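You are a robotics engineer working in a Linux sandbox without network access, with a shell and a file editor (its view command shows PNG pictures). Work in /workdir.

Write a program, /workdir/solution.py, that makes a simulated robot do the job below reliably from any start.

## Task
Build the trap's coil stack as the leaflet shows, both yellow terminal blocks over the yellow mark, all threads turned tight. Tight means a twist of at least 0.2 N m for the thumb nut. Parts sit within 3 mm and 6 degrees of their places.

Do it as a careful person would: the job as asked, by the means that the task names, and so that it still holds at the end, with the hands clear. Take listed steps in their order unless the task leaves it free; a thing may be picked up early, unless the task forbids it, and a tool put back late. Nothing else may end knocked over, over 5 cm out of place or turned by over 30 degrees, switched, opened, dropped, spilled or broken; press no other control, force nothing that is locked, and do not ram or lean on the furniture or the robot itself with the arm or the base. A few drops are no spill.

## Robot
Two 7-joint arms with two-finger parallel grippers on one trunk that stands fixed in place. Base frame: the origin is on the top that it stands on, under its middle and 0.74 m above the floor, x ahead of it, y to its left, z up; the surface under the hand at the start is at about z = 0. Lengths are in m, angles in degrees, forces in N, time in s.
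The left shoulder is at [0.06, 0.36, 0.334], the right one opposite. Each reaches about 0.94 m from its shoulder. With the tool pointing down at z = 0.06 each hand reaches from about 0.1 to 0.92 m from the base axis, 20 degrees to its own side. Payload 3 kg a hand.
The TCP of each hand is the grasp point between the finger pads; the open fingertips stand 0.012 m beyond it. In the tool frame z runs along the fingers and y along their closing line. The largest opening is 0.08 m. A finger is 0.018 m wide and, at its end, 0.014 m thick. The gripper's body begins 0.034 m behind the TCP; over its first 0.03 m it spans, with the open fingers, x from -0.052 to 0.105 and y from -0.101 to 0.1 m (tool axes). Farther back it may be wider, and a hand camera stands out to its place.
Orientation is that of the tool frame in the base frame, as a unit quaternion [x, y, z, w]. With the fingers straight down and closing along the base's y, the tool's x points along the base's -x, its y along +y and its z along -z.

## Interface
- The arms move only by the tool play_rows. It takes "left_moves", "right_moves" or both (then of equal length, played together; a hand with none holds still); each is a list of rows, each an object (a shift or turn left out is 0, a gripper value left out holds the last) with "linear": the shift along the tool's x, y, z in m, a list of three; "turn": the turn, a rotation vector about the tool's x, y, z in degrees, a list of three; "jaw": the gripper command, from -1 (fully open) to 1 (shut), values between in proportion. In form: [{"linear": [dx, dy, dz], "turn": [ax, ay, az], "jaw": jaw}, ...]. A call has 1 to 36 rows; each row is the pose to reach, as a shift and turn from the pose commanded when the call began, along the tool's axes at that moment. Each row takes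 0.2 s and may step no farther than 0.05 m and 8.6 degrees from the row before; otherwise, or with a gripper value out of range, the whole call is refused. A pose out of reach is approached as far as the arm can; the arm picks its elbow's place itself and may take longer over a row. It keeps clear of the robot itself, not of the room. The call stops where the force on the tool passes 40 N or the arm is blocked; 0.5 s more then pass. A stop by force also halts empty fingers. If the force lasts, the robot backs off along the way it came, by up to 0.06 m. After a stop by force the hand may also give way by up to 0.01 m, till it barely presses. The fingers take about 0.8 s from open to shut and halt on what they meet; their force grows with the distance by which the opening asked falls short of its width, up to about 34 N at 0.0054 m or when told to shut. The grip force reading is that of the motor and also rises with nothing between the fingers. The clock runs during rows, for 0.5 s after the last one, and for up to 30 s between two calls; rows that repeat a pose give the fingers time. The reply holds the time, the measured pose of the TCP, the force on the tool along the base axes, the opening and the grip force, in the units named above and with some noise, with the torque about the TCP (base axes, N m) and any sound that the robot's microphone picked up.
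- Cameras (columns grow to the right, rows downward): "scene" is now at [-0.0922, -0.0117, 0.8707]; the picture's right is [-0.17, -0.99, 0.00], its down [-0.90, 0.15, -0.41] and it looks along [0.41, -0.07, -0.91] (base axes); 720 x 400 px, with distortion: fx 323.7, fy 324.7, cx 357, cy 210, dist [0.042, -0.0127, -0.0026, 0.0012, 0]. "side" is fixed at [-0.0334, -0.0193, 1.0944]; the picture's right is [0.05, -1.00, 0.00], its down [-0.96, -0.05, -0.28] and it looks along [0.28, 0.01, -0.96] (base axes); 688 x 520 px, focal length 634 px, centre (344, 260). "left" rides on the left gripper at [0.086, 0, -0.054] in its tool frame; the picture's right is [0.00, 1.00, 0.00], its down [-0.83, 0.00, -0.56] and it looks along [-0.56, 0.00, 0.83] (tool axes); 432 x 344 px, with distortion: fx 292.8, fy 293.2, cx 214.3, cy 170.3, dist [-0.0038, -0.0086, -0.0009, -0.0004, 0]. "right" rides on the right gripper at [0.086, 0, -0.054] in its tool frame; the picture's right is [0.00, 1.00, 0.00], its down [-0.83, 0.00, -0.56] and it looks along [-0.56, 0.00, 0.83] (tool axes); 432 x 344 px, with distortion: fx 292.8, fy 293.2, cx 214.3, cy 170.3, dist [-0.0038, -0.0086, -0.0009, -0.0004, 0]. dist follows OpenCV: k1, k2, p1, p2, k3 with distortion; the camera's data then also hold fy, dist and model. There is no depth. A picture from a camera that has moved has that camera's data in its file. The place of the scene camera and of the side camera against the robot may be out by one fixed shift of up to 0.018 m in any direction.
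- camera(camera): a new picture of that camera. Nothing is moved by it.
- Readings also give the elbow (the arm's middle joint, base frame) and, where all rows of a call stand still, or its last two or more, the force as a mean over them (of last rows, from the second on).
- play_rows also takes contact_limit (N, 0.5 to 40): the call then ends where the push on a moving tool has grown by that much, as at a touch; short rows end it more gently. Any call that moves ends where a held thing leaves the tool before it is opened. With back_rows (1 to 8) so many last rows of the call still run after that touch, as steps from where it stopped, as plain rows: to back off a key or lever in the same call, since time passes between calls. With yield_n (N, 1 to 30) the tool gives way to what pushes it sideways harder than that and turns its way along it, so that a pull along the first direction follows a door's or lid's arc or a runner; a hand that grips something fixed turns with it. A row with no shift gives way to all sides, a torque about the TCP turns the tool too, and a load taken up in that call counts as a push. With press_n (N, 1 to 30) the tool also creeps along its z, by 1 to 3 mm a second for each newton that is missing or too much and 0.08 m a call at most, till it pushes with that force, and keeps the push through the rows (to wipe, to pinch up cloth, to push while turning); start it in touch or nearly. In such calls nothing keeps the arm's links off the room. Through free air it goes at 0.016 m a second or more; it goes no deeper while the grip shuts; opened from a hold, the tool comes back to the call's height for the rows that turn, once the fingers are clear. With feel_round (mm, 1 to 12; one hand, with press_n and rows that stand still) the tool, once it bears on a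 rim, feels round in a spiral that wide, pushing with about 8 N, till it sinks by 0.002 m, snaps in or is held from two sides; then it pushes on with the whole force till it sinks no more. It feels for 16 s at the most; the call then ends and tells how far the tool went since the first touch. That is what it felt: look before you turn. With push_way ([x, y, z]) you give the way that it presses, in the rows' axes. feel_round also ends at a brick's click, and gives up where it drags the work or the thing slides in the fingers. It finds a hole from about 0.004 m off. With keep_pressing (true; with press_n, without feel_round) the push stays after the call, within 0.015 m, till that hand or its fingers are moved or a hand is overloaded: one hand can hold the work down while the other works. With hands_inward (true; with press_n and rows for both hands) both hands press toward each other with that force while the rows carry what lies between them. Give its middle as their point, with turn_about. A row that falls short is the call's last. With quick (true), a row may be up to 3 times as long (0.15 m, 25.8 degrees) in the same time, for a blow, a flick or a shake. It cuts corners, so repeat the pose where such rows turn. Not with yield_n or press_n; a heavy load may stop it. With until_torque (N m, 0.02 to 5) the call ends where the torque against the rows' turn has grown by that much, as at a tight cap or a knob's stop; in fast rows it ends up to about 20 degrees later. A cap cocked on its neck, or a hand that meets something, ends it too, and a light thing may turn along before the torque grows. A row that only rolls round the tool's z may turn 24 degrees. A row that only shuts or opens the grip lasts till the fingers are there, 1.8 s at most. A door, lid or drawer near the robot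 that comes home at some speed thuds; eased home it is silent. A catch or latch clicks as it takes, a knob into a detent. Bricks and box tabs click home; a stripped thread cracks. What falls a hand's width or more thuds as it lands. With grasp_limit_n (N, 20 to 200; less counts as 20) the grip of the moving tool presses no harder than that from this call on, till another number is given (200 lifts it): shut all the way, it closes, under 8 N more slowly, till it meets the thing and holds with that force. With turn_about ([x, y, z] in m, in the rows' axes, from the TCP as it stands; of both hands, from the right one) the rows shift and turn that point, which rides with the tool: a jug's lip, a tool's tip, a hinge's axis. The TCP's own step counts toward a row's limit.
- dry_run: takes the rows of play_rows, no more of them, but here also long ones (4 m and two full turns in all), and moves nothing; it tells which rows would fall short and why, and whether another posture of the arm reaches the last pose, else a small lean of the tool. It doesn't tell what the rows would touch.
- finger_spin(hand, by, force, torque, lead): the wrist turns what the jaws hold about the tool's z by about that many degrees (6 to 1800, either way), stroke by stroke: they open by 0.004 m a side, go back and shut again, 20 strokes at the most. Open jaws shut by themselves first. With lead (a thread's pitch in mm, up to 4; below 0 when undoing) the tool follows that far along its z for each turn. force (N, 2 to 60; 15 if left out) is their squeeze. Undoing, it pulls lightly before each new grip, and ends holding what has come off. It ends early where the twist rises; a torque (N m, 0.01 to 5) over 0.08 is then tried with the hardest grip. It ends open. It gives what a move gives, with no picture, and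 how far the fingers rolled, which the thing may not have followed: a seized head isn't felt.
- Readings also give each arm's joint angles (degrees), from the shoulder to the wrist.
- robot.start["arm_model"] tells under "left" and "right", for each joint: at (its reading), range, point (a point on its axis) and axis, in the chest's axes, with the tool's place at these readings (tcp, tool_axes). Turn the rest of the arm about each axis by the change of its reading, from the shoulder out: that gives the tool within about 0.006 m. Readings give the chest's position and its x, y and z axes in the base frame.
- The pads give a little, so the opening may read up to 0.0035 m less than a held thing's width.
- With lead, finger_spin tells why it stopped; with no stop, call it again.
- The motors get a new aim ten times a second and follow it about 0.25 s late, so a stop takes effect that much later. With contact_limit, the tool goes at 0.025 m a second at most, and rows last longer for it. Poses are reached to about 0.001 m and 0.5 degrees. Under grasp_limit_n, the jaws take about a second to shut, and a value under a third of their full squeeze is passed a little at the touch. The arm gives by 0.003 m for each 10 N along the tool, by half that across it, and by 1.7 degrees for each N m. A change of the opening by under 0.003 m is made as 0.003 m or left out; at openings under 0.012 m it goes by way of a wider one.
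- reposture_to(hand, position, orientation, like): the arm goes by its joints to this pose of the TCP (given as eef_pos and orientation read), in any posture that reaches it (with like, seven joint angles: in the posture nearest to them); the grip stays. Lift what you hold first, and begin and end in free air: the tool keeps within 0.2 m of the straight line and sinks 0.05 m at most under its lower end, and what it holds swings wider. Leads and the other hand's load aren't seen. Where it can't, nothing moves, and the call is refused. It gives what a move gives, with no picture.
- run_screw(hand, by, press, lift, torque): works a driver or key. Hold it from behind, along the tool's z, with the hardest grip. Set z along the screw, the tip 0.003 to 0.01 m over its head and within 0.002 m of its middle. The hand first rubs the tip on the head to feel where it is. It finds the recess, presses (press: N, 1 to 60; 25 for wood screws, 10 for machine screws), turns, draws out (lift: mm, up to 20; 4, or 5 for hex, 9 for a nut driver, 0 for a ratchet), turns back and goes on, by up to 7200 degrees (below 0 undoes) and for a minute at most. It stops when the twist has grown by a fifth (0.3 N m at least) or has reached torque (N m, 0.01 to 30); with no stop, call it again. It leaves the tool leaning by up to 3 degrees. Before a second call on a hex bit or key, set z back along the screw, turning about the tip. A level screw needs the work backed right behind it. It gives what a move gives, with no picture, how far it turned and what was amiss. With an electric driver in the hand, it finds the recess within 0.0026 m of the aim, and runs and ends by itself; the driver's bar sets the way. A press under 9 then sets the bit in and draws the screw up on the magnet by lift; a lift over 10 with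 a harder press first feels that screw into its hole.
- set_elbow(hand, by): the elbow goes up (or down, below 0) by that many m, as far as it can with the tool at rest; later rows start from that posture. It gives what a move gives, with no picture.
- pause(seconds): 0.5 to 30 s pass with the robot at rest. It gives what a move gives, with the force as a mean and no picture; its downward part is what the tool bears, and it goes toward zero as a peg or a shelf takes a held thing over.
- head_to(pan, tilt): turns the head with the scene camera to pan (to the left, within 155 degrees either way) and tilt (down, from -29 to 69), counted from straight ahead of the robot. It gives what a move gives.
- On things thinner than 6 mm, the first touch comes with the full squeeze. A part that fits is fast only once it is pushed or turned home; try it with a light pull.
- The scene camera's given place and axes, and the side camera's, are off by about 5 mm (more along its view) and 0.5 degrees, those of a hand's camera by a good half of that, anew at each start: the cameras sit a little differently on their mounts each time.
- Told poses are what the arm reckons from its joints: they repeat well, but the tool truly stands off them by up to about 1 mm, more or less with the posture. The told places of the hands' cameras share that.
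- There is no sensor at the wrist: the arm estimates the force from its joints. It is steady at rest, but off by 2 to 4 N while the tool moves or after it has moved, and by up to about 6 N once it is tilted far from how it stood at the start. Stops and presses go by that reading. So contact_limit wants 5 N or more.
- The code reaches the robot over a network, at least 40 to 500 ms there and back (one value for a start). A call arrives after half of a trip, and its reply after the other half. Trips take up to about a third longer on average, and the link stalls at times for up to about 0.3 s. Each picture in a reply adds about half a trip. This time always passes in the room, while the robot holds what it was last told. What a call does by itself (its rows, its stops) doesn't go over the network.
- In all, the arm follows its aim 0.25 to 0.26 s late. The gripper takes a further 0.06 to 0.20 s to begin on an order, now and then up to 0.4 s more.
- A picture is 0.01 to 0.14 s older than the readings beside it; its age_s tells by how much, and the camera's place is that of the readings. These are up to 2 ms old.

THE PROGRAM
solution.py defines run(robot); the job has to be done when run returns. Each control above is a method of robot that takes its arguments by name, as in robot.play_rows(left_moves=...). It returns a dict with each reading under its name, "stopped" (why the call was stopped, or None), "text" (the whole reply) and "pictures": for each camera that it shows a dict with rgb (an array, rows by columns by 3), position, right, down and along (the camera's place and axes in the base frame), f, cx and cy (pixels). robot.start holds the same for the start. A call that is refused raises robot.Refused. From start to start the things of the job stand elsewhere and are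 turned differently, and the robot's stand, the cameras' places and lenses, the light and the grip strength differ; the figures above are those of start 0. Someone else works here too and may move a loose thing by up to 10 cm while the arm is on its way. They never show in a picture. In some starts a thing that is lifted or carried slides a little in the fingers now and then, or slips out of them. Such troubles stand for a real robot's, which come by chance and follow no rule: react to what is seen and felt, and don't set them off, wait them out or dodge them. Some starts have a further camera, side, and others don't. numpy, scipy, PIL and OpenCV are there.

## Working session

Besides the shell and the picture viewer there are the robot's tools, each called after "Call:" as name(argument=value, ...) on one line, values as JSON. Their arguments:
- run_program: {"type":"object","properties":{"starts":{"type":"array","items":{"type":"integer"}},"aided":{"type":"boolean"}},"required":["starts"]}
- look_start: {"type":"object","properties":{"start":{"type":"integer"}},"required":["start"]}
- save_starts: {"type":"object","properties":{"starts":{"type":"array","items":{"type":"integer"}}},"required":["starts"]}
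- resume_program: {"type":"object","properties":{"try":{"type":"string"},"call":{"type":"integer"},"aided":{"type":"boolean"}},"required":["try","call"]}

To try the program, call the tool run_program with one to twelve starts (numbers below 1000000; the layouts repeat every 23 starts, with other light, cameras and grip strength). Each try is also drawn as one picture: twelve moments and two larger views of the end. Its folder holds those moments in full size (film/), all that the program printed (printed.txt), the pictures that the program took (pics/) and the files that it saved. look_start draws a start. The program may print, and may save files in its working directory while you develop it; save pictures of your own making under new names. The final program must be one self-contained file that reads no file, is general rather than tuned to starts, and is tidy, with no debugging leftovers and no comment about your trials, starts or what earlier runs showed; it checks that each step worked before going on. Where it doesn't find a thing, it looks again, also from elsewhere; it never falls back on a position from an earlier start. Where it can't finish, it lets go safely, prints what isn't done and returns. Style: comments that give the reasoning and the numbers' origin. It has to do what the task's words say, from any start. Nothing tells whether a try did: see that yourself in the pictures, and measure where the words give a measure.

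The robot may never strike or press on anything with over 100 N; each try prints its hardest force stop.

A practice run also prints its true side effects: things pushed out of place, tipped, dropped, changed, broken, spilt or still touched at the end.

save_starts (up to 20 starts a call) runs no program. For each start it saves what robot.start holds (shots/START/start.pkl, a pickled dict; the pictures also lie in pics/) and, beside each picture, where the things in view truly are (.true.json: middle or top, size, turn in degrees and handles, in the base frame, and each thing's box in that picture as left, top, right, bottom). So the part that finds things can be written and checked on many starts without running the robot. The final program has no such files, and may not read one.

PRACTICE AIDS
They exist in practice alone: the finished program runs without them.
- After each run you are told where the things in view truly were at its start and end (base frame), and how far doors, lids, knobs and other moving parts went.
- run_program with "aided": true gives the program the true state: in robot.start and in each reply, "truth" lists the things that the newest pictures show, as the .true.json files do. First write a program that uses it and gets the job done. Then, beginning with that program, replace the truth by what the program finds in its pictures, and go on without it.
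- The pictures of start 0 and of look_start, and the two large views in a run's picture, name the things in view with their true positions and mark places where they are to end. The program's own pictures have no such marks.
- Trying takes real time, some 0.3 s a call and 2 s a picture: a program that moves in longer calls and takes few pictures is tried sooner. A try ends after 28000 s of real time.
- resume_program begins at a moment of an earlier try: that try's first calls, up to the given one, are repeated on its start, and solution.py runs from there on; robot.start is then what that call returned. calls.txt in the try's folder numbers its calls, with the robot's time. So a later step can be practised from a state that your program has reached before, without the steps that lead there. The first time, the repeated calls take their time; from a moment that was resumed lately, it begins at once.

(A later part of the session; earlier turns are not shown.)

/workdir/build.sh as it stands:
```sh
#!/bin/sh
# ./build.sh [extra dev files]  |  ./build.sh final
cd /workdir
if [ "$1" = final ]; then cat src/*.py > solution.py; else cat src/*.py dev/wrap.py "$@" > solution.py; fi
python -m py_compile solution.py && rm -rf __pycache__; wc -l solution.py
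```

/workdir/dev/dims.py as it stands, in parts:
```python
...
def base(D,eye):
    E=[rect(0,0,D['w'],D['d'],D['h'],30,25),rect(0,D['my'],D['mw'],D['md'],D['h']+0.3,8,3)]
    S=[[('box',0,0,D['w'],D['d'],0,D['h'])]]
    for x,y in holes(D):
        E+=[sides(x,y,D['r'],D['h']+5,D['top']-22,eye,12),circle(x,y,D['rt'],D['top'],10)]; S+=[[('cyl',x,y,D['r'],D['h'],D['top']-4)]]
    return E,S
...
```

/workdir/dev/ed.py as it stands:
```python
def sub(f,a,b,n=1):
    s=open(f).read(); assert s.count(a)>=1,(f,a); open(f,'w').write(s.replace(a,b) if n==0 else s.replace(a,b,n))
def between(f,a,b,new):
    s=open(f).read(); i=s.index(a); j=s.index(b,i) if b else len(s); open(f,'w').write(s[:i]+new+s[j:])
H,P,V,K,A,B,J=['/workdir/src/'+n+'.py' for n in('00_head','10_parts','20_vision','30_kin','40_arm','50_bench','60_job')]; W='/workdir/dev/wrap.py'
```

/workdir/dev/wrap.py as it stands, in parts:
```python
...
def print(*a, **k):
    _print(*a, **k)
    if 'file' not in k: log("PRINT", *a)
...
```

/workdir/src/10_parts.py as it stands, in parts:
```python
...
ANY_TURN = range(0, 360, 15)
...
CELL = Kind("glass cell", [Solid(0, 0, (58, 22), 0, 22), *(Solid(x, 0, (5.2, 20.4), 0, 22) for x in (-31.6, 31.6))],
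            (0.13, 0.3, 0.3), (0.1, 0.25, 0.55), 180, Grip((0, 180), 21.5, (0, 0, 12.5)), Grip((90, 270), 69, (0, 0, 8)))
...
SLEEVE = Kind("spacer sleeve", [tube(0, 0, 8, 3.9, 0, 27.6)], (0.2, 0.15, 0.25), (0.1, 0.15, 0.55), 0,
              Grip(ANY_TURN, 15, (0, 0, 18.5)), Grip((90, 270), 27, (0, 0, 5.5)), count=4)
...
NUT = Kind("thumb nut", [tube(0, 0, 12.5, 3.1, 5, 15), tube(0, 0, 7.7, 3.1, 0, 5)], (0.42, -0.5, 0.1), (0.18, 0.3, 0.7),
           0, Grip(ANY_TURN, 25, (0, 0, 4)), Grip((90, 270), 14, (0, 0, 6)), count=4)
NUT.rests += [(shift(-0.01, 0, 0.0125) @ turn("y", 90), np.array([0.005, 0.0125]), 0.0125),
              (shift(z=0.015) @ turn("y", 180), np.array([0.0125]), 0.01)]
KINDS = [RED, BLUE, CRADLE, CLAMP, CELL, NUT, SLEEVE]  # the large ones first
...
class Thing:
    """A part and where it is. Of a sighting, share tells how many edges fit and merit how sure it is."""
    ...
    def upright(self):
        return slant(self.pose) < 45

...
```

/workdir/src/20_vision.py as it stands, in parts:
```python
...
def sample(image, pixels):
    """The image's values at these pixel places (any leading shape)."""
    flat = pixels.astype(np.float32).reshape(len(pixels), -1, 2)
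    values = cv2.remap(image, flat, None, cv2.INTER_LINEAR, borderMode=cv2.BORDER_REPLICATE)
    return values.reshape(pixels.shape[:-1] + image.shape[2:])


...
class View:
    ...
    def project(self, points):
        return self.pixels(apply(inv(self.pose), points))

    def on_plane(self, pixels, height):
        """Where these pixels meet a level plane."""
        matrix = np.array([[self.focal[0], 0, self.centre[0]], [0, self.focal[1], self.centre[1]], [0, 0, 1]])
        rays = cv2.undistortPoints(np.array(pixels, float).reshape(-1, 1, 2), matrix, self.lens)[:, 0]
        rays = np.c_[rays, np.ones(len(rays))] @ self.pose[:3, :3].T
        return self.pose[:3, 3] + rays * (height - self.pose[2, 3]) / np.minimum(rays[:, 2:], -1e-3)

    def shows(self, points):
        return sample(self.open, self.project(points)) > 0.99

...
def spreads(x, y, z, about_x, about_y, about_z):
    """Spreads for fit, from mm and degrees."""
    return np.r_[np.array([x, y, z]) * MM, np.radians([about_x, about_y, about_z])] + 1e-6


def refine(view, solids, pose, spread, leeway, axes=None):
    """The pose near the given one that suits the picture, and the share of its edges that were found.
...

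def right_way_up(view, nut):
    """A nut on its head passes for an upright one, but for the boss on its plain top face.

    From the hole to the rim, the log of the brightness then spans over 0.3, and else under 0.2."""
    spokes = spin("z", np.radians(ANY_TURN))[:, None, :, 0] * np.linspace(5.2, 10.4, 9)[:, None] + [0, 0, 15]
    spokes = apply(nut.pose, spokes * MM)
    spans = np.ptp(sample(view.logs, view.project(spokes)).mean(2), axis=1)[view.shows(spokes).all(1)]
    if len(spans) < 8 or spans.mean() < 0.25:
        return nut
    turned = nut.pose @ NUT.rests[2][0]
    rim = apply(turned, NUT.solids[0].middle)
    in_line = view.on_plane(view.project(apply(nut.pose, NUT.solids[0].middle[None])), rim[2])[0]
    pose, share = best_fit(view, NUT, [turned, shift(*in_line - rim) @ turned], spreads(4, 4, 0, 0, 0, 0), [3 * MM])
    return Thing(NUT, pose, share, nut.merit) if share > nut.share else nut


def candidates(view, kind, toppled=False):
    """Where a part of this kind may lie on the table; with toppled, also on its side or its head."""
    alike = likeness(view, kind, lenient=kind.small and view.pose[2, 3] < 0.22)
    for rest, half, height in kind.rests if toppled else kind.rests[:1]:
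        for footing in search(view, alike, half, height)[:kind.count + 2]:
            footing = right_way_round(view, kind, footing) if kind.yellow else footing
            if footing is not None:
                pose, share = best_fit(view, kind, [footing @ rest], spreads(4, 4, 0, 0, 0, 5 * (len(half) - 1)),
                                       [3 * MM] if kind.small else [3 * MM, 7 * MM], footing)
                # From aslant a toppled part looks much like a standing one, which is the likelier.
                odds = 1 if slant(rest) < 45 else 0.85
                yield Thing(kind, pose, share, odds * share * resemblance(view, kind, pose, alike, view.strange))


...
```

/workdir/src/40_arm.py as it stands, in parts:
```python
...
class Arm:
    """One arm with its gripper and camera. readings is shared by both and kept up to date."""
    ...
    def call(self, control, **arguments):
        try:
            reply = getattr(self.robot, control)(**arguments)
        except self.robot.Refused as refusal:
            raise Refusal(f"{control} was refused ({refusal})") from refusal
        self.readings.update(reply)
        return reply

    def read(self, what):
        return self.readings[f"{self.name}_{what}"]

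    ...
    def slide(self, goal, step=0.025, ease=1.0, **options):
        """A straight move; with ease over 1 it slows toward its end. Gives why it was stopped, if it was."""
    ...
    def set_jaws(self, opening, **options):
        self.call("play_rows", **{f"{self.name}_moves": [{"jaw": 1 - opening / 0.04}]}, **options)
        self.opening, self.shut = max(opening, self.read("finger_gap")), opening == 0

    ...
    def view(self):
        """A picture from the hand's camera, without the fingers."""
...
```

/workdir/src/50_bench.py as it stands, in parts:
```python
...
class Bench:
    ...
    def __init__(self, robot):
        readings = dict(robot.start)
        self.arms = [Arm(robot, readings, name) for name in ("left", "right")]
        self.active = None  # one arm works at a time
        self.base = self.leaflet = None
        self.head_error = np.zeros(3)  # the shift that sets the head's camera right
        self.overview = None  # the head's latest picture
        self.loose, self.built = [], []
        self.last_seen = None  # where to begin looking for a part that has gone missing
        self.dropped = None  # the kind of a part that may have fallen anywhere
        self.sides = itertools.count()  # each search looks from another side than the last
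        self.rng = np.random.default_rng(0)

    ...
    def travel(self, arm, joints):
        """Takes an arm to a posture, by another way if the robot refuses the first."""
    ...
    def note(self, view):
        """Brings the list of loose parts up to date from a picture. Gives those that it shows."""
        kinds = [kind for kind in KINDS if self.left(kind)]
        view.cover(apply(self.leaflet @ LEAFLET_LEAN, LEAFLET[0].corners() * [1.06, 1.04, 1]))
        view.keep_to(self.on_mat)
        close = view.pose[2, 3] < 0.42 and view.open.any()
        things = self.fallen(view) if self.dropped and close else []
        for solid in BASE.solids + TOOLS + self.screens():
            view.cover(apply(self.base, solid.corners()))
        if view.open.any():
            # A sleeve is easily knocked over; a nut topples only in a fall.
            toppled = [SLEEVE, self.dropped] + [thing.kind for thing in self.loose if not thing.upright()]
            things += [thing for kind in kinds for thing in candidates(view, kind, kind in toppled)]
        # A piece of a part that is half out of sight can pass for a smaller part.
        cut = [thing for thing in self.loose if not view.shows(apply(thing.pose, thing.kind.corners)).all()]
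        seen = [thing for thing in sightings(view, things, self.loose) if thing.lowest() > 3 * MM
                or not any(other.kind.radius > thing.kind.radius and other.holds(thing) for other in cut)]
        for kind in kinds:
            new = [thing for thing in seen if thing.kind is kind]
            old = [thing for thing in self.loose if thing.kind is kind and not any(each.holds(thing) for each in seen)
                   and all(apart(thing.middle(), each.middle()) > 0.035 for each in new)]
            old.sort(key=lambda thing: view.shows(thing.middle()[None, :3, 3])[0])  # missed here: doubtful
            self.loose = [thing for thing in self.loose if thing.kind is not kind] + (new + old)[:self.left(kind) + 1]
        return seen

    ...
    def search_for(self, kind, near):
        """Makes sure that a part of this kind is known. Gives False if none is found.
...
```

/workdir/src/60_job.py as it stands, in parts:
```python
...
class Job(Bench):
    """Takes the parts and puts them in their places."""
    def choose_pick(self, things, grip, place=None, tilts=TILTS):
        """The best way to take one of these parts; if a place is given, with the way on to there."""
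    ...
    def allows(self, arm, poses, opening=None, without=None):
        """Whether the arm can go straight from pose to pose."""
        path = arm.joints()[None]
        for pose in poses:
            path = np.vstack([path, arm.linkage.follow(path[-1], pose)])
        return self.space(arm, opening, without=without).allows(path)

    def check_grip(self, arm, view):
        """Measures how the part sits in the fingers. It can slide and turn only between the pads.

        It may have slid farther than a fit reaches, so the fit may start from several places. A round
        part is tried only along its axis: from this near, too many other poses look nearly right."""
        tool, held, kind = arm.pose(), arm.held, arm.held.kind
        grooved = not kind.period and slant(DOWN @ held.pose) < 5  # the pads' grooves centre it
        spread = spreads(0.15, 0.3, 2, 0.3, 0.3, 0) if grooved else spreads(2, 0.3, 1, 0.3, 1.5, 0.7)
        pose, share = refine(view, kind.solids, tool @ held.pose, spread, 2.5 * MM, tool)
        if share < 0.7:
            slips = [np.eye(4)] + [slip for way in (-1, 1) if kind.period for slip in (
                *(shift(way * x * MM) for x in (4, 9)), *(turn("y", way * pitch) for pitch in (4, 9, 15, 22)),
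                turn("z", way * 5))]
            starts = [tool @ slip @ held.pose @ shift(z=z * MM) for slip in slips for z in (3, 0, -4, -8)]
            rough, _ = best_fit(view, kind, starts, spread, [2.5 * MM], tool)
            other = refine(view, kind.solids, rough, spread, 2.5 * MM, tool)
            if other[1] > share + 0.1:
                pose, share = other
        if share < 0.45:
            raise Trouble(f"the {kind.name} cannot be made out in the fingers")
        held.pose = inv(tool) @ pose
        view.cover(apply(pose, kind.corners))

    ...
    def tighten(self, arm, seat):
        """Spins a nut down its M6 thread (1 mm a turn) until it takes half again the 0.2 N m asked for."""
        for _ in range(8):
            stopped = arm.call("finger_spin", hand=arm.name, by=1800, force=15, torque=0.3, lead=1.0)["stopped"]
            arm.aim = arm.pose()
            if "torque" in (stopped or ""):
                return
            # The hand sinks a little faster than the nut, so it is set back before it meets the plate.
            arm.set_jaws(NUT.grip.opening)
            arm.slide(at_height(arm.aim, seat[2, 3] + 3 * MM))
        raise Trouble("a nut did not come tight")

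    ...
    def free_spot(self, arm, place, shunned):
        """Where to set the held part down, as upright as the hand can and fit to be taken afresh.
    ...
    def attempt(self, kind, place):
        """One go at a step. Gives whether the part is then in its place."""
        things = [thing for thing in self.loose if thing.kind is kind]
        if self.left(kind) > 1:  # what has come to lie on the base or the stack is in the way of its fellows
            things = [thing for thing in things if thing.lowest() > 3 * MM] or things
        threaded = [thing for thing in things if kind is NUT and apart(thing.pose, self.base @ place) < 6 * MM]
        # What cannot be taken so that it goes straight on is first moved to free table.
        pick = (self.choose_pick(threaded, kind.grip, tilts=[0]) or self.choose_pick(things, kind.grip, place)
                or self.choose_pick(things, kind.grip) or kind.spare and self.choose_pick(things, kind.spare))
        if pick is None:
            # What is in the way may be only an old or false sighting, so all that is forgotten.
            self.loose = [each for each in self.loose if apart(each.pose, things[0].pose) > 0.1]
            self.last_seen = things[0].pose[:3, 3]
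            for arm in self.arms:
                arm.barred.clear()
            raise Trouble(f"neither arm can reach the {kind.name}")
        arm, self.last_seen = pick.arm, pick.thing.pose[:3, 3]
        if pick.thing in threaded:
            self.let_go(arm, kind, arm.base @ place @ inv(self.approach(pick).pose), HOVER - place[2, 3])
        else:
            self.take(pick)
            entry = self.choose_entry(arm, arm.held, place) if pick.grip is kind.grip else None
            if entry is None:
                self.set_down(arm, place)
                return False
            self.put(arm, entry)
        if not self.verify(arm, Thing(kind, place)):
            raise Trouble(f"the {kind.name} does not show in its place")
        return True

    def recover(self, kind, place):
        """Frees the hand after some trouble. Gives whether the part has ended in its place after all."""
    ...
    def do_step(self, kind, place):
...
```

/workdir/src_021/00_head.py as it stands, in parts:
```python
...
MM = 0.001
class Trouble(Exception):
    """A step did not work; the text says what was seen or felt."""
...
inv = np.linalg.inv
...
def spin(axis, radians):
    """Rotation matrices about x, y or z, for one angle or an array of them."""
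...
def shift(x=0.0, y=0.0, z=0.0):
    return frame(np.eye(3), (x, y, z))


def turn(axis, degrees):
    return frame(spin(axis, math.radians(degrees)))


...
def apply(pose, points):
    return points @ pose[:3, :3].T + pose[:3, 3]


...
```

```bash
cd /workdir/dev; cat ../runs/0[12]*/log.txt | grep " finger " | sed 's/.*gap=[0-9./]* *[0-9.-]* *//' | sort | uniq -c; cat > e1.py <<'E'
exec(open('ed.py').read())
between(V,'def right_way_up(','def candidates(','''def relief(view, nut):
    """The mean span of the log brightness from an upright nut's hole to its rim.

    On that plain face it is under 0.25. It is more if the nut is on its head, with the boss there."""
    spokes = spin("z", np.radians(ANY_TURN))[:, None, :, 0] * np.linspace(5.2, 10.4, 9)[:, None] + [0, 0, 15]
    spokes = apply(nut, spokes * MM)
    spans = np.ptp(sample(view.logs, view.project(spokes)).mean(2), axis=1)[view.shows(spokes).all(1)]
    return spans.mean() if len(spans) >= 8 else 0.0


def right_way_up(view, thing):
    """A nut on its head has the outline of an upright one. Gives a sighting as it truly stands."""
    if thing.kind is not NUT or not thing.upright() or relief(view, thing.pose) < 0.25:
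        return thing
    turned, head = thing.pose @ HEADSTAND, NUT.solids[0].middle
    in_line = view.on_plane(view.project(apply(thing.pose, head[None])), apply(turned, head)[2])[0]
    pose, share = refine(view, NUT.solids, shift(*in_line - apply(turned, head)) @ turned, spreads(4, 4, 0, 0, 0, 0), 3 * MM)
    return Thing(NUT, pose, share, thing.merit) if share > max(thing.share, 0.6) else thing


''')
sub(P,'''NUT.rests += [(shift(-0.01, 0, 0.0125) @ turn("y", 90), np.array([0.005, 0.0125]), 0.0125),
              (shift(z=0.015) @ turn("y", 180), np.array([0.0125]), 0.01)]''','''HEADSTAND = shift(z=0.015) @ turn("y", 180)
NUT.rests += [(shift(-0.01, 0, 0.0125) @ turn("y", 90), np.array([0.005, 0.0125]), 0.0125),
              (HEADSTAND, np.array([0.0125]), 0.01)]''')
sub(B,'''        for kind in kinds:
            new = [thing''','''        seen = [right_way_up(view, thing) for thing in seen] if close else seen
        for kind in kinds:
            new = [thing''')
sub(J,'''        held.pose = inv(tool) @ pose
''','''        if kind is NUT and relief(view, pose) > 0.4:  # from this near, the boss gives 0.55 or more
            pose = pose @ HEADSTAND
        held.pose = inv(tool) @ pose
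''')
sub(J,'''        for _ in range(8):
            stopped = arm.call("finger_spin", hand=arm.name, by=1800, force=15, torque=0.3, lead=1.0)["stopped"]
            arm.aim = arm.pose()
            if "torque" in (stopped or ""):
                return
''','''        for _ in range(6):  # a call makes 2.5 turns, and the thread has 6
            stopped = arm.call("finger_spin", hand=arm.name, by=1800, force=15, torque=0.3, lead=1.0)["stopped"] or ""
            arm.aim = arm.pose()
            if "torque" in stopped:
                return
            if "nothing" in stopped:
                break
''')
sub(J,'''        # What cannot be taken so that it goes straight on is first moved to free table.
        pick = (self.choose_pick(threaded, kind.grip, tilts=[0]) or self.choose_pick(things, kind.grip, place)
                or self.choose_pick(things, kind.grip) or kind.spare and self.choose_pick(things, kind.spare))
''','''        if threaded:  # a nut that is on its rod already has only to be tightened
            pick = self.choose_pick(threaded, kind.grip, tilts=[0])
        else:  # what cannot be taken so that it goes straight on is first moved to free table
            pick = (self.choose_pick(things, kind.grip, place) or self.choose_pick(things, kind.grip)
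                    or kind.spare and self.choose_pick(things, kind.spare))
''')
sub(J,"        if pick.thing in threaded:\n","        if threaded:\n")
E
python e1.py; grep -n "def do_step" -A26 ../src/60_job.py; cat ../src/30_kin.py
```

```text
    512 
      1 TOUCH
      1 the force on the tool passed its limit at 40 N (the readings are from after the stop)
      1 the force on the tool passed its limit at 49 N (the readings are from after the stop)
     77 the grip shut on nothing
     47 the jaws are shut, and hold nothing
    188 the twist at the wrist rose to the torque asked for
427:    def do_step(self, kind, place):
428-        self.last_seen, troubled, troubles = None, False, 0
429-        for arm in self.arms:
430-            arm.barred.clear()
431-        for _ in range(30):
432-            try:
433-                if not troubled and not self.search_for(kind, self.last_seen):
434-                    break
435-                if self.recover(kind, place) if troubled else self.attempt(kind, place):
436-                    self.built.append(Thing(kind, place))
437-                    self.dropped = None
438-                    return
439-                troubled = False
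440-            except Trouble as trouble:
441-                print(f"Trying again: {trouble}.")
442-                troubled, troubles = True, troubles + 1
443-                if troubles >= 3:  # it may not be lying flat on the table as it seems to
444-                    self.dropped = kind
445-        else:
446-            raise Trouble(f"the {kind.name} could not be put on")
447-        raise Trouble(f"the {kind.name} could not be found")
448-
449-    def stand_down(self):
450-        """Leaves nothing in the hands, and takes them out of the way."""
451-        for _ in range(3):
452-            try:
453-                if self.active and self.leaflet is not None:

# ---------------------------------------------------------------- the arms' shape and reach

# Link lengths and joint ranges as the robot's arm model gives them, with all joints at zero.
# The left arm is the mirror image of the right one.
UPPER_ARM = np.array([0.0825, 0, 0.316])
FOREARM = np.array([-0.0825, 0, 0.384])
WRIST = np.array([-0.088, 0, 0.207])
# Joint 2 is cut short where reposture_to stops keeping to the posture asked for, and joint 6 where
# the hand nears the forearm.
LOWEST = np.array([-164, -70, -164, 6, -164, -33, -209])
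HIGHEST = np.array([164, 99, 164, 174, 164, 130, 119])

# Balls that cover the right arm: link, x, y, z, radius (mm). Links 0 to 2 are counted from the
# shoulder, 3 from the elbow, 4 and 5 from the wrist, and 6, the gripper and its camera, from the TCP.
BALLS = np.array(
    [(0, 0, y, z, 62) for y, z in ((-68, 0), (68, 0), (-30, -75), (30, -75))]
    + [(1, 0, y, 80, 60) for y in (-30, 30)]
    + [(2, 0, 0, 160, 60), (2, 35, 0, 240, 66), (3, 0, -52, 0, 60), (3, 0, 52, 0, 60),
       (3, -50, 0, 60, 66), (3, -82, 0, 130, 58), (3, -82, 0, 190, 56),
       (4, 0, 45, -140, 50), (4, 0, 75, -75, 42), (4, 0, 75, 0, 55), (4, 0, 0, 0, 55),
       (5, -45, 0, 0, 55), (5, -88, 0, -5, 50), (5, -88, 0, 40, 48),
       (6, 0, 0, -120, 45), (6, 0, -58, -125, 32), (6, 0, 58, -125, 32),
       (6, 0, -91, -45, 12), (6, 0, 91, -45, 12), (6, -30, 0, -58, 22),
       (6, 86, 0, -54, 20), (6, 52, 0, -68, 16), (6, 72, 0, -85, 18)]
    + [(6, 0, y, -64, 30) for y in (-75, -45, -15, 15, 45, 75)], float) * [1, MM, MM, MM, MM]


def finger_balls(opening):
    """Balls round both fingers, which are 14 mm thick at the end and thicker toward the root."""
    return np.array([(6, 0, side * (opening / 2 + out), z, radius) for side in (-1, 1)
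                     for out, z, radius in ((0.007, 0.002, 0.011), (0.009, -0.013, 0.012),
                                            (0.013, -0.026, 0.014))])


def load_balls(held):
    """Balls round a part whose pose is given in the tool's frame."""
    steps = [np.linspace(0.012 - a, a - 0.012, 4) if a > 0.015 else [0] for a in held.kind.half[:2]]
    middles = apply(held.middle(), np.array(list(itertools.product(*steps, [0]))))
    return np.c_[np.full(len(middles), 6), middles, np.full(len(middles), 0.016)]


class Linkage:
    """Where an arm's links are for given joint angles (degrees), and the other way round."""

    def __init__(self, side):
        self.side = side  # 1 for the left arm, -1 for the right
        self.shoulder = np.array([0.06, 0.36 * side, 0.334])
        self.sense = np.array([-side, 1, -side, 1, -side, 1, -side])

    def links(self, joints):
        """Axes and origins of the seven links, for one posture or an array of them."""
        angles = np.radians(joints) * self.sense
        axes = list(itertools.accumulate((spin("zy"[i % 2], angles[..., i]) for i in range(7)), np.matmul))
        elbow = self.shoulder + axes[2] @ UPPER_ARM
        wrist = elbow + axes[3] @ FOREARM
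        shoulder = np.broadcast_to(self.shoulder, elbow.shape)
        return axes, [shoulder] * 3 + [elbow, wrist, wrist, wrist + axes[5] @ WRIST]

    def tool(self, joints):
        axes, origins = self.links(joints)
        return frame(axes[6], origins[6])

    def balls(self, joints, balls):
        """The balls' middles in the base frame: postures by balls by 3."""
        axes, origins = (np.stack(part, 1)[:, balls[:, 0].astype(int)] for part in self.links(joints))
        local = balls[:, 1:4].copy()
        local[balls[:, 0] < 6, 1] *= -self.side
        return origins + np.einsum("knij,nj->kni", axes, local)

    def postures(self, pose):
        """All postures that give this tool pose, with joint 7 stepped through its range.

        Joint 7 fixes the wrist's place, that fixes the elbow's bend, and the line from the
        shoulder to the wrist, seen from both sides of the wrist, then fixes joints 5 and 6."""
        q7 = np.radians(np.arange(LOWEST[6], HIGHEST[6], 1.5)) * self.sense[6]
        hand = pose[:3, :3] @ spin("z", -q7)
        span = pose[:3, 3] - hand @ WRIST - self.shoulder
        upper, fore = np.linalg.norm(UPPER_ARM), np.linalg.norm(FOREARM)
        found = []
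        with np.errstate(invalid="ignore", divide="ignore"):
            q4 = (np.arccos(((span ** 2).sum(1) - upper ** 2 - fore ** 2) / (2 * upper * fore))
                  + math.atan2(UPPER_ARM[0], UPPER_ARM[2]) - math.atan2(FOREARM[0], FOREARM[2]))
            from_arm = spin("y", -q4) @ UPPER_ARM + FOREARM
            from_hand = np.einsum("nji,nj->ni", hand, span)
            for flip in (1, -1):
                q6 = (np.arctan2(-from_hand[:, 0], from_hand[:, 2])
                      + flip * np.arccos(from_arm[:, 2] / np.hypot(from_hand[:, 0], from_hand[:, 2])))
                between = np.einsum("nij,nj->ni", spin("y", q6), from_hand)
                q5 = np.arctan2(0, from_arm[:, 0]) - np.arctan2(between[:, 1], between[:, 0])
                m = hand @ spin("y", -q6) @ spin("z", -q5) @ spin("y", -q4)
                for k in (1, -1):
                    found.append(np.c_[np.arctan2(k * m[:, 1, 2], k * m[:, 0, 2]), k * np.arccos(m[:, 2, 2]),
                                       np.arctan2(k * m[:, 2, 1], -k * m[:, 2, 0]), q4, q5, q6, q7])
            joints = (np.degrees(np.vstack(found)) * self.sense - LOWEST) % 360 + LOWEST
            return joints[(joints <= HIGHEST).all(1)]

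    def follow(self, joints, pose):
        """The postures along a straight move, which the arm makes with the least joint motion."""
        start = self.tool(joints)
        way = offset(start, pose)
        steps = 1 + int(max(np.linalg.norm(way[:3]) / 0.012, np.linalg.norm(way[3:]) / 0.1))
        path = [joints]
        for k in [*range(1, steps + 1), steps]:
            axes, origins = self.links(path[-1])
            pivots = np.array([axes[i][:, (2, 1)[i % 2]] for i in range(7)]) * self.sense[:, None]
            jacobian = np.vstack([np.cross(pivots, origins[6] - np.array(origins)).T, pivots.T])
            error = offset(frame(axes[6], origins[6]), start @ nudge(way * k / steps))
            error = np.r_[axes[6] @ error[:3], axes[6] @ error[3:]]
            path.append(path[-1] + np.degrees(np.linalg.pinv(jacobian) @ error))


def room_to_limits(joints):
    return np.minimum(joints - LOWEST, HIGHEST - joints).min(-1)


def awkwardness(joints):
    """A cost for postures near a joint's limit, twisted far from elbow-up, or with the wrist bent back."""
    near = np.exp(-np.minimum(joints - LOWEST, HIGHEST - joints) / 6).sum(-1)
    return 3 * near + ((joints[..., [0, 2, 4]] / [200, 130, 160]) ** 2).sum(-1) + (joints[..., 5] < 12)


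def block(pose, half, radius=0.0):
    """An obstacle: a box with these half sizes, grown by radius in its own x and y."""
    return inv(pose), half, radius


def blocks_of(solids, pose):
    """A block for each solid that is more than a skin."""
    return [block(pose @ shift(*solid.middle), solid.half * [1 - solid.round, 1 - solid.round, 1],
                  solid.half[0] * solid.round) for solid in solids if solid.half[2] > 2 * MM]


def distances(points, blocks):
    """From each point to the nearest block."""
    poses, halves, radii = (np.array(part, np.float32) for part in zip(*blocks))
    local = points.reshape(-1, 3).astype(np.float32) @ poses[:, :3, :3].reshape(-1, 3).T
    beyond = np.maximum(np.abs(local + poses[:, :3, 3].ravel()) - halves.ravel(), 0) ** 2
    across = np.maximum(np.sqrt(beyond[:, 0::3] + beyond[:, 1::3]) - radii, 0)
    return np.sqrt((across ** 2 + beyond[:, 2::3]).min(1)).reshape(points.shape[:-1])


def pedestal(side):
    """An arm's fixed column and the foot that trails behind it, as the cameras show them."""
    return [block(shift(0.06, 0.36 * side, 0.15), (0, 0, 0.15), 0.064),
            block(shift(0.0, 0.36 * side, 0.04), (0.06, 0.005, 0.045), 0.07),
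            block(shift(-0.03, 0.36 * side, 0.01), (0.045, 0.075, 0.012), 0.02)]


# The head's post: a round foot, a plate on it, a bar that leans back by 10 degrees, and the head.
POST = [block(shift(0, 0, 0.045), (0, 0, 0.045), 0.05),
        block(shift(-0.016, 0, 0.1), (0.09, 0.025, 0.012)),
        block(shift(0, 0, 0.11) @ turn("y", -10) @ shift(z=0.36), (0, 0, 0.36), 0.024),
        block(shift(-0.12, 0, 0.87), (0, 0, 0.08), 0.11)]

SHY = 15 * MM  # the robot seldom agrees to go nearer to itself than this


def keep_out(side):
    """Round each column's foot the robot keeps more room than it needs; dry_run gave the size."""
    return block(shift(0.069, 0.35 * side, 0.06), (0, 0, 0.06), 0.081)


class Space:
    """Tells where one arm may be, with what it holds, and finds ways there.

    other: blocks for the other arm. barred: tool poses that the robot would not go to."""

    def __init__(self, linkage, blocks, other, opening, held=None, barred=()):
        self.linkage, self.barred = linkage, barred
        self.blocks = blocks + POST
        self.own = pedestal(linkage.side) + [keep_out(linkage.side)]
        self.other = other + pedestal(-linkage.side) + [keep_out(-linkage.side)]
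        self.hand = np.vstack([BALLS, finger_balls(opening)])
        self.laden = np.vstack([self.hand, load_balls(held)]) if held else self.hand

    def room(self, joints, at_work=False):
        """For each posture, the least room to the things round it, and that to the robot itself.

        In case something has been overlooked, the links stay 60 mm over the table and the hand
        30 mm. At work the fingers may come down to it, and their load is meant to touch."""
        balls = self.hand if at_work else self.laden
        link, radius = balls[:, 0], balls[:, 4]
        middles = self.linkage.balls(joints, balls)

        def to(blocks, first_link):
            return (distances(middles[:, link >= first_link], blocks) - radius[link >= first_link]).min(1)

        height = middles[..., 2] - radius - np.where(link < 6, 0.06, 0 if at_work else 0.03)
        outer, inner = link >= 4, link <= 2
        pairs = np.linalg.norm(middles[:, outer, None] - middles[:, None, inner], axis=3)
        pairs -= radius[outer, None] + radius[inner]
        # With the wrist nearly over the shoulder, joint 1 is ill defined and the robot goes its own way.
        off_axis = np.hypot(*(self.linkage.links(joints)[1][4] - self.linkage.shoulder)[:, :2].T) - 0.11
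        return (np.minimum(to(self.blocks, 1), height[:, :len(BALLS) if at_work else None].min(1)),
                np.min([pairs.min((1, 2)), off_axis, to(self.own, 3), to(self.other, 2)], 0))

    def allows(self, path, spare=1):
        """Whether a straight move through these postures is smooth, in range and touches nothing.

        A plan asks for some to spare, since the true move will differ a little from it."""
        return (room_to_limits(path).min() > 1.5 * spare and np.abs(np.diff(path, axis=0)).max() < 26 / spare
                and np.min(self.room(path, True)) > 0.5 * MM)

    def reach(self, start, end, near):
        """The cheapest posture at start from which a straight move gets to end: (cost, joints)."""
        options = self.linkage.postures(end)
        options = options[room_to_limits(options) > 3]
        from_barred = np.array([size_of(offset(start, pose)) for pose in self.barred])
        if not len(options) or (from_barred < 0.02).any():
            return None
        things, itself = self.room(options, True)
        cost = (awkwardness(options) + np.abs(options - near).max(1) / 300 + 4 * np.exp(-from_barred / 0.04).sum()
                + 3 * np.exp(-things / 0.012) + 3 * np.exp((SHY - itself) / 0.012))
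        cost[np.minimum(things, itself) < 2.5 * MM] = np.inf
        for _ in range(6):
            if cost.min() == np.inf:
                break
            best = options[cost.argmin()]
            path = self.linkage.follow(best, start)
            if self.allows(path, 2) and np.min(self.room(path[-1:])) > 0.008:
                return cost.min() + awkwardness(path[-1]) / 2, path[-1]
            cost[np.abs(options - best).max(1) < 15] = np.inf
        return None

    def route(self, start, goal, rng, direct=True):
        """Postures from start to goal, with a free straight line in joint space between each two."""
        def clearance(path):
            things, itself = self.room(path)
            return np.minimum(things, itself - SHY)

        ends = np.array([start, goal])
        at_ends = clearance(ends) - 0.001
        steepest = max(60, *(slant(self.linkage.tool(q) @ DOWN) + 10 for q in (start, goal)))

        def roomy(path):  # 15 mm off everything, or less close to an end that has less
            need = (at_ends + np.abs(path[:, None] - ends).max(2) * 0.0005).min(1)
            return (clearance(path) >= np.minimum(need, 0.015)).all()

        def free(a, b):
            path = np.linspace(a, b, 2 + int(np.abs(a - b).max() / 1.5))
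            if self.linkage.links(path)[0][6][:, 2, 2].max() > -math.cos(math.radians(steepest)):
                return False
            return roomy(path[::5]) and roomy(path)

        def shorten(path):
            if len(path) <= 2:
                return path
            last = next(k for k in range(len(path) - 1, 0, -1) if k == 1 or free(path[0], path[k]))
            return path[:1] + shorten(path[last:])

        if direct:  # straight there, or else over things
            over = [self.linkage.follow(q, raised(self.linkage.tool(q), 0.08))[-1] for q in ends]
            for between in ([], over[:1], over[1:], over):
                path = [start, *between, goal]
                if all(room_to_limits(q) > 2 for q in between) and all(map(free, path, path[1:])):
                    return path
        # Two trees grow from the ends, toward postures strewn ever wider round the direct line.
        trees, tips = [[[start]], [[goal]]], [start[None], goal[None]]

        def nearest(side, posture):
            return trees[side][np.abs(tips[side] - posture).sum(1).argmin()]

        for k in range(9000):
            side = k % 2
            aim = start + (goal - start) * rng.random() + rng.normal(0, 12 + min(k / 8, 45), 7)
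            aim = np.clip(aim, LOWEST + 3, HIGHEST - 3)
            branch = nearest(side, aim)
            aim = branch[-1] + (aim - branch[-1]) * min(1, rng.uniform(10, 60) / np.abs(aim - branch[-1]).max())
            if not (roomy(aim[None]) and free(branch[-1], aim)):
                continue
            trees[side].append(branch + [aim])
            tips[side] = np.vstack([tips[side], aim])
            facing = nearest(1 - side, aim)
            if free(aim, facing[-1]):
                path = (branch + [aim] + facing[::-1])[::1 - 2 * side]
                return shorten(path) if direct else path
        return None
```

```bash
cd /workdir/dev; cat > e1.py <<'E'
exec(open('ed.py').read())
between(J,"    def do_step(self","    def stand_down",'''    def do_step(self, kind, place):
        """Keeps at a step until the part is in its place, for 30 goes or half an hour at most."""
        self.last_seen, troubled, troubles = None, False, 0
        for arm in self.arms:
            arm.barred.clear()
        deadline = self.readings["time_s"] + 1800
        for _ in range(30):
            try:
                if self.readings["time_s"] > deadline or not troubled and not self.search_for(kind, self.last_seen):
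                    break
                if self.recover(kind, place) if troubled else self.attempt(kind, place):
                    self.built.append(Thing(kind, place))
                    self.dropped = None
                    return
                troubled = False
            except Trouble as trouble:
                print(f"Trying again: {trouble}.")
                troubled, troubles = True, troubles + 1
                if troubles >= 3:  # it may not be lying flat on the table as it seems to
                    self.dropped = kind
        found = any(thing.kind is kind for thing in self.loose)
        raise Trouble(f"the {kind.name} could not be {'put on' if found else 'found'}")

''')
sub(B,'''        readings = dict(robot.start)
        self.arms = [Arm(robot, readings, name)''','''        self.readings = dict(robot.start)
        self.arms = [Arm(robot, self.readings, name)''')
E
python e1.py; cat > tumble.py <<'E'


# ---- practice only: lets small parts tumble onto the open table, to try the righting
_put = Job.put
_D = dict(rng=None, done=set())
def _put2(self, arm, entry):
    if _D['rng'] is None:
        _D['rng'] = np.random.default_rng(int(abs(self.base[0, 3] * 1e7)) % 100000)
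    rng, kind, step = _D['rng'], arm.held.kind, len(self.built)
    if step not in _D['done']:
        _D['done'].add(step)
        if rng.random() < {NUT: 0.75, SLEEVE: 0.15, CELL: 0.3}.get(kind, 0):
            joints, seat, thing = self.free_spot(arm, None, [])
            self.travel(arm, joints)
            for _ in range(20):
                goal = shift(z=rng.uniform(0.0, 0.05)) @ arm.aim @ turn("y", rng.uniform(25, 60))
                if self.allows(arm, [goal]): break
            else: goal = arm.aim
            arm.slide(goal)
            held, arm.held = arm.held, None
            arm.set_jaws(kind.grip.opening); arm.lost_at = arm.pose()
            print(f"FORCED DROP of {kind.name} step {step}")
            raise Trouble("forced slip")
    return _put(self, arm, entry)
Job.put = _put2
E
cd ..; ./build.sh dev/tumble.py; cd dev; timeout 500 python fake.py 3 | tail -5
```

```text
1918 solution.py
3 27s 40 views 24 views 24 red:r/5.2/3.5 cra:l/3.0/1.9 cel:r55s27/11.8RELAY sle:r/1.8/3.1/d6 sle:r/1.4/2.0/d6 sle:r/1.5/2.5/d6 sle:l/2.4/2.0/d6 blu:l/1.0/1.2 pla:l/3.3/1.8 nut:l/1.8/2.2 nut:r/2.6/2.9 nut:r/5.2/2.8 nut:r/7.4/5.2
```

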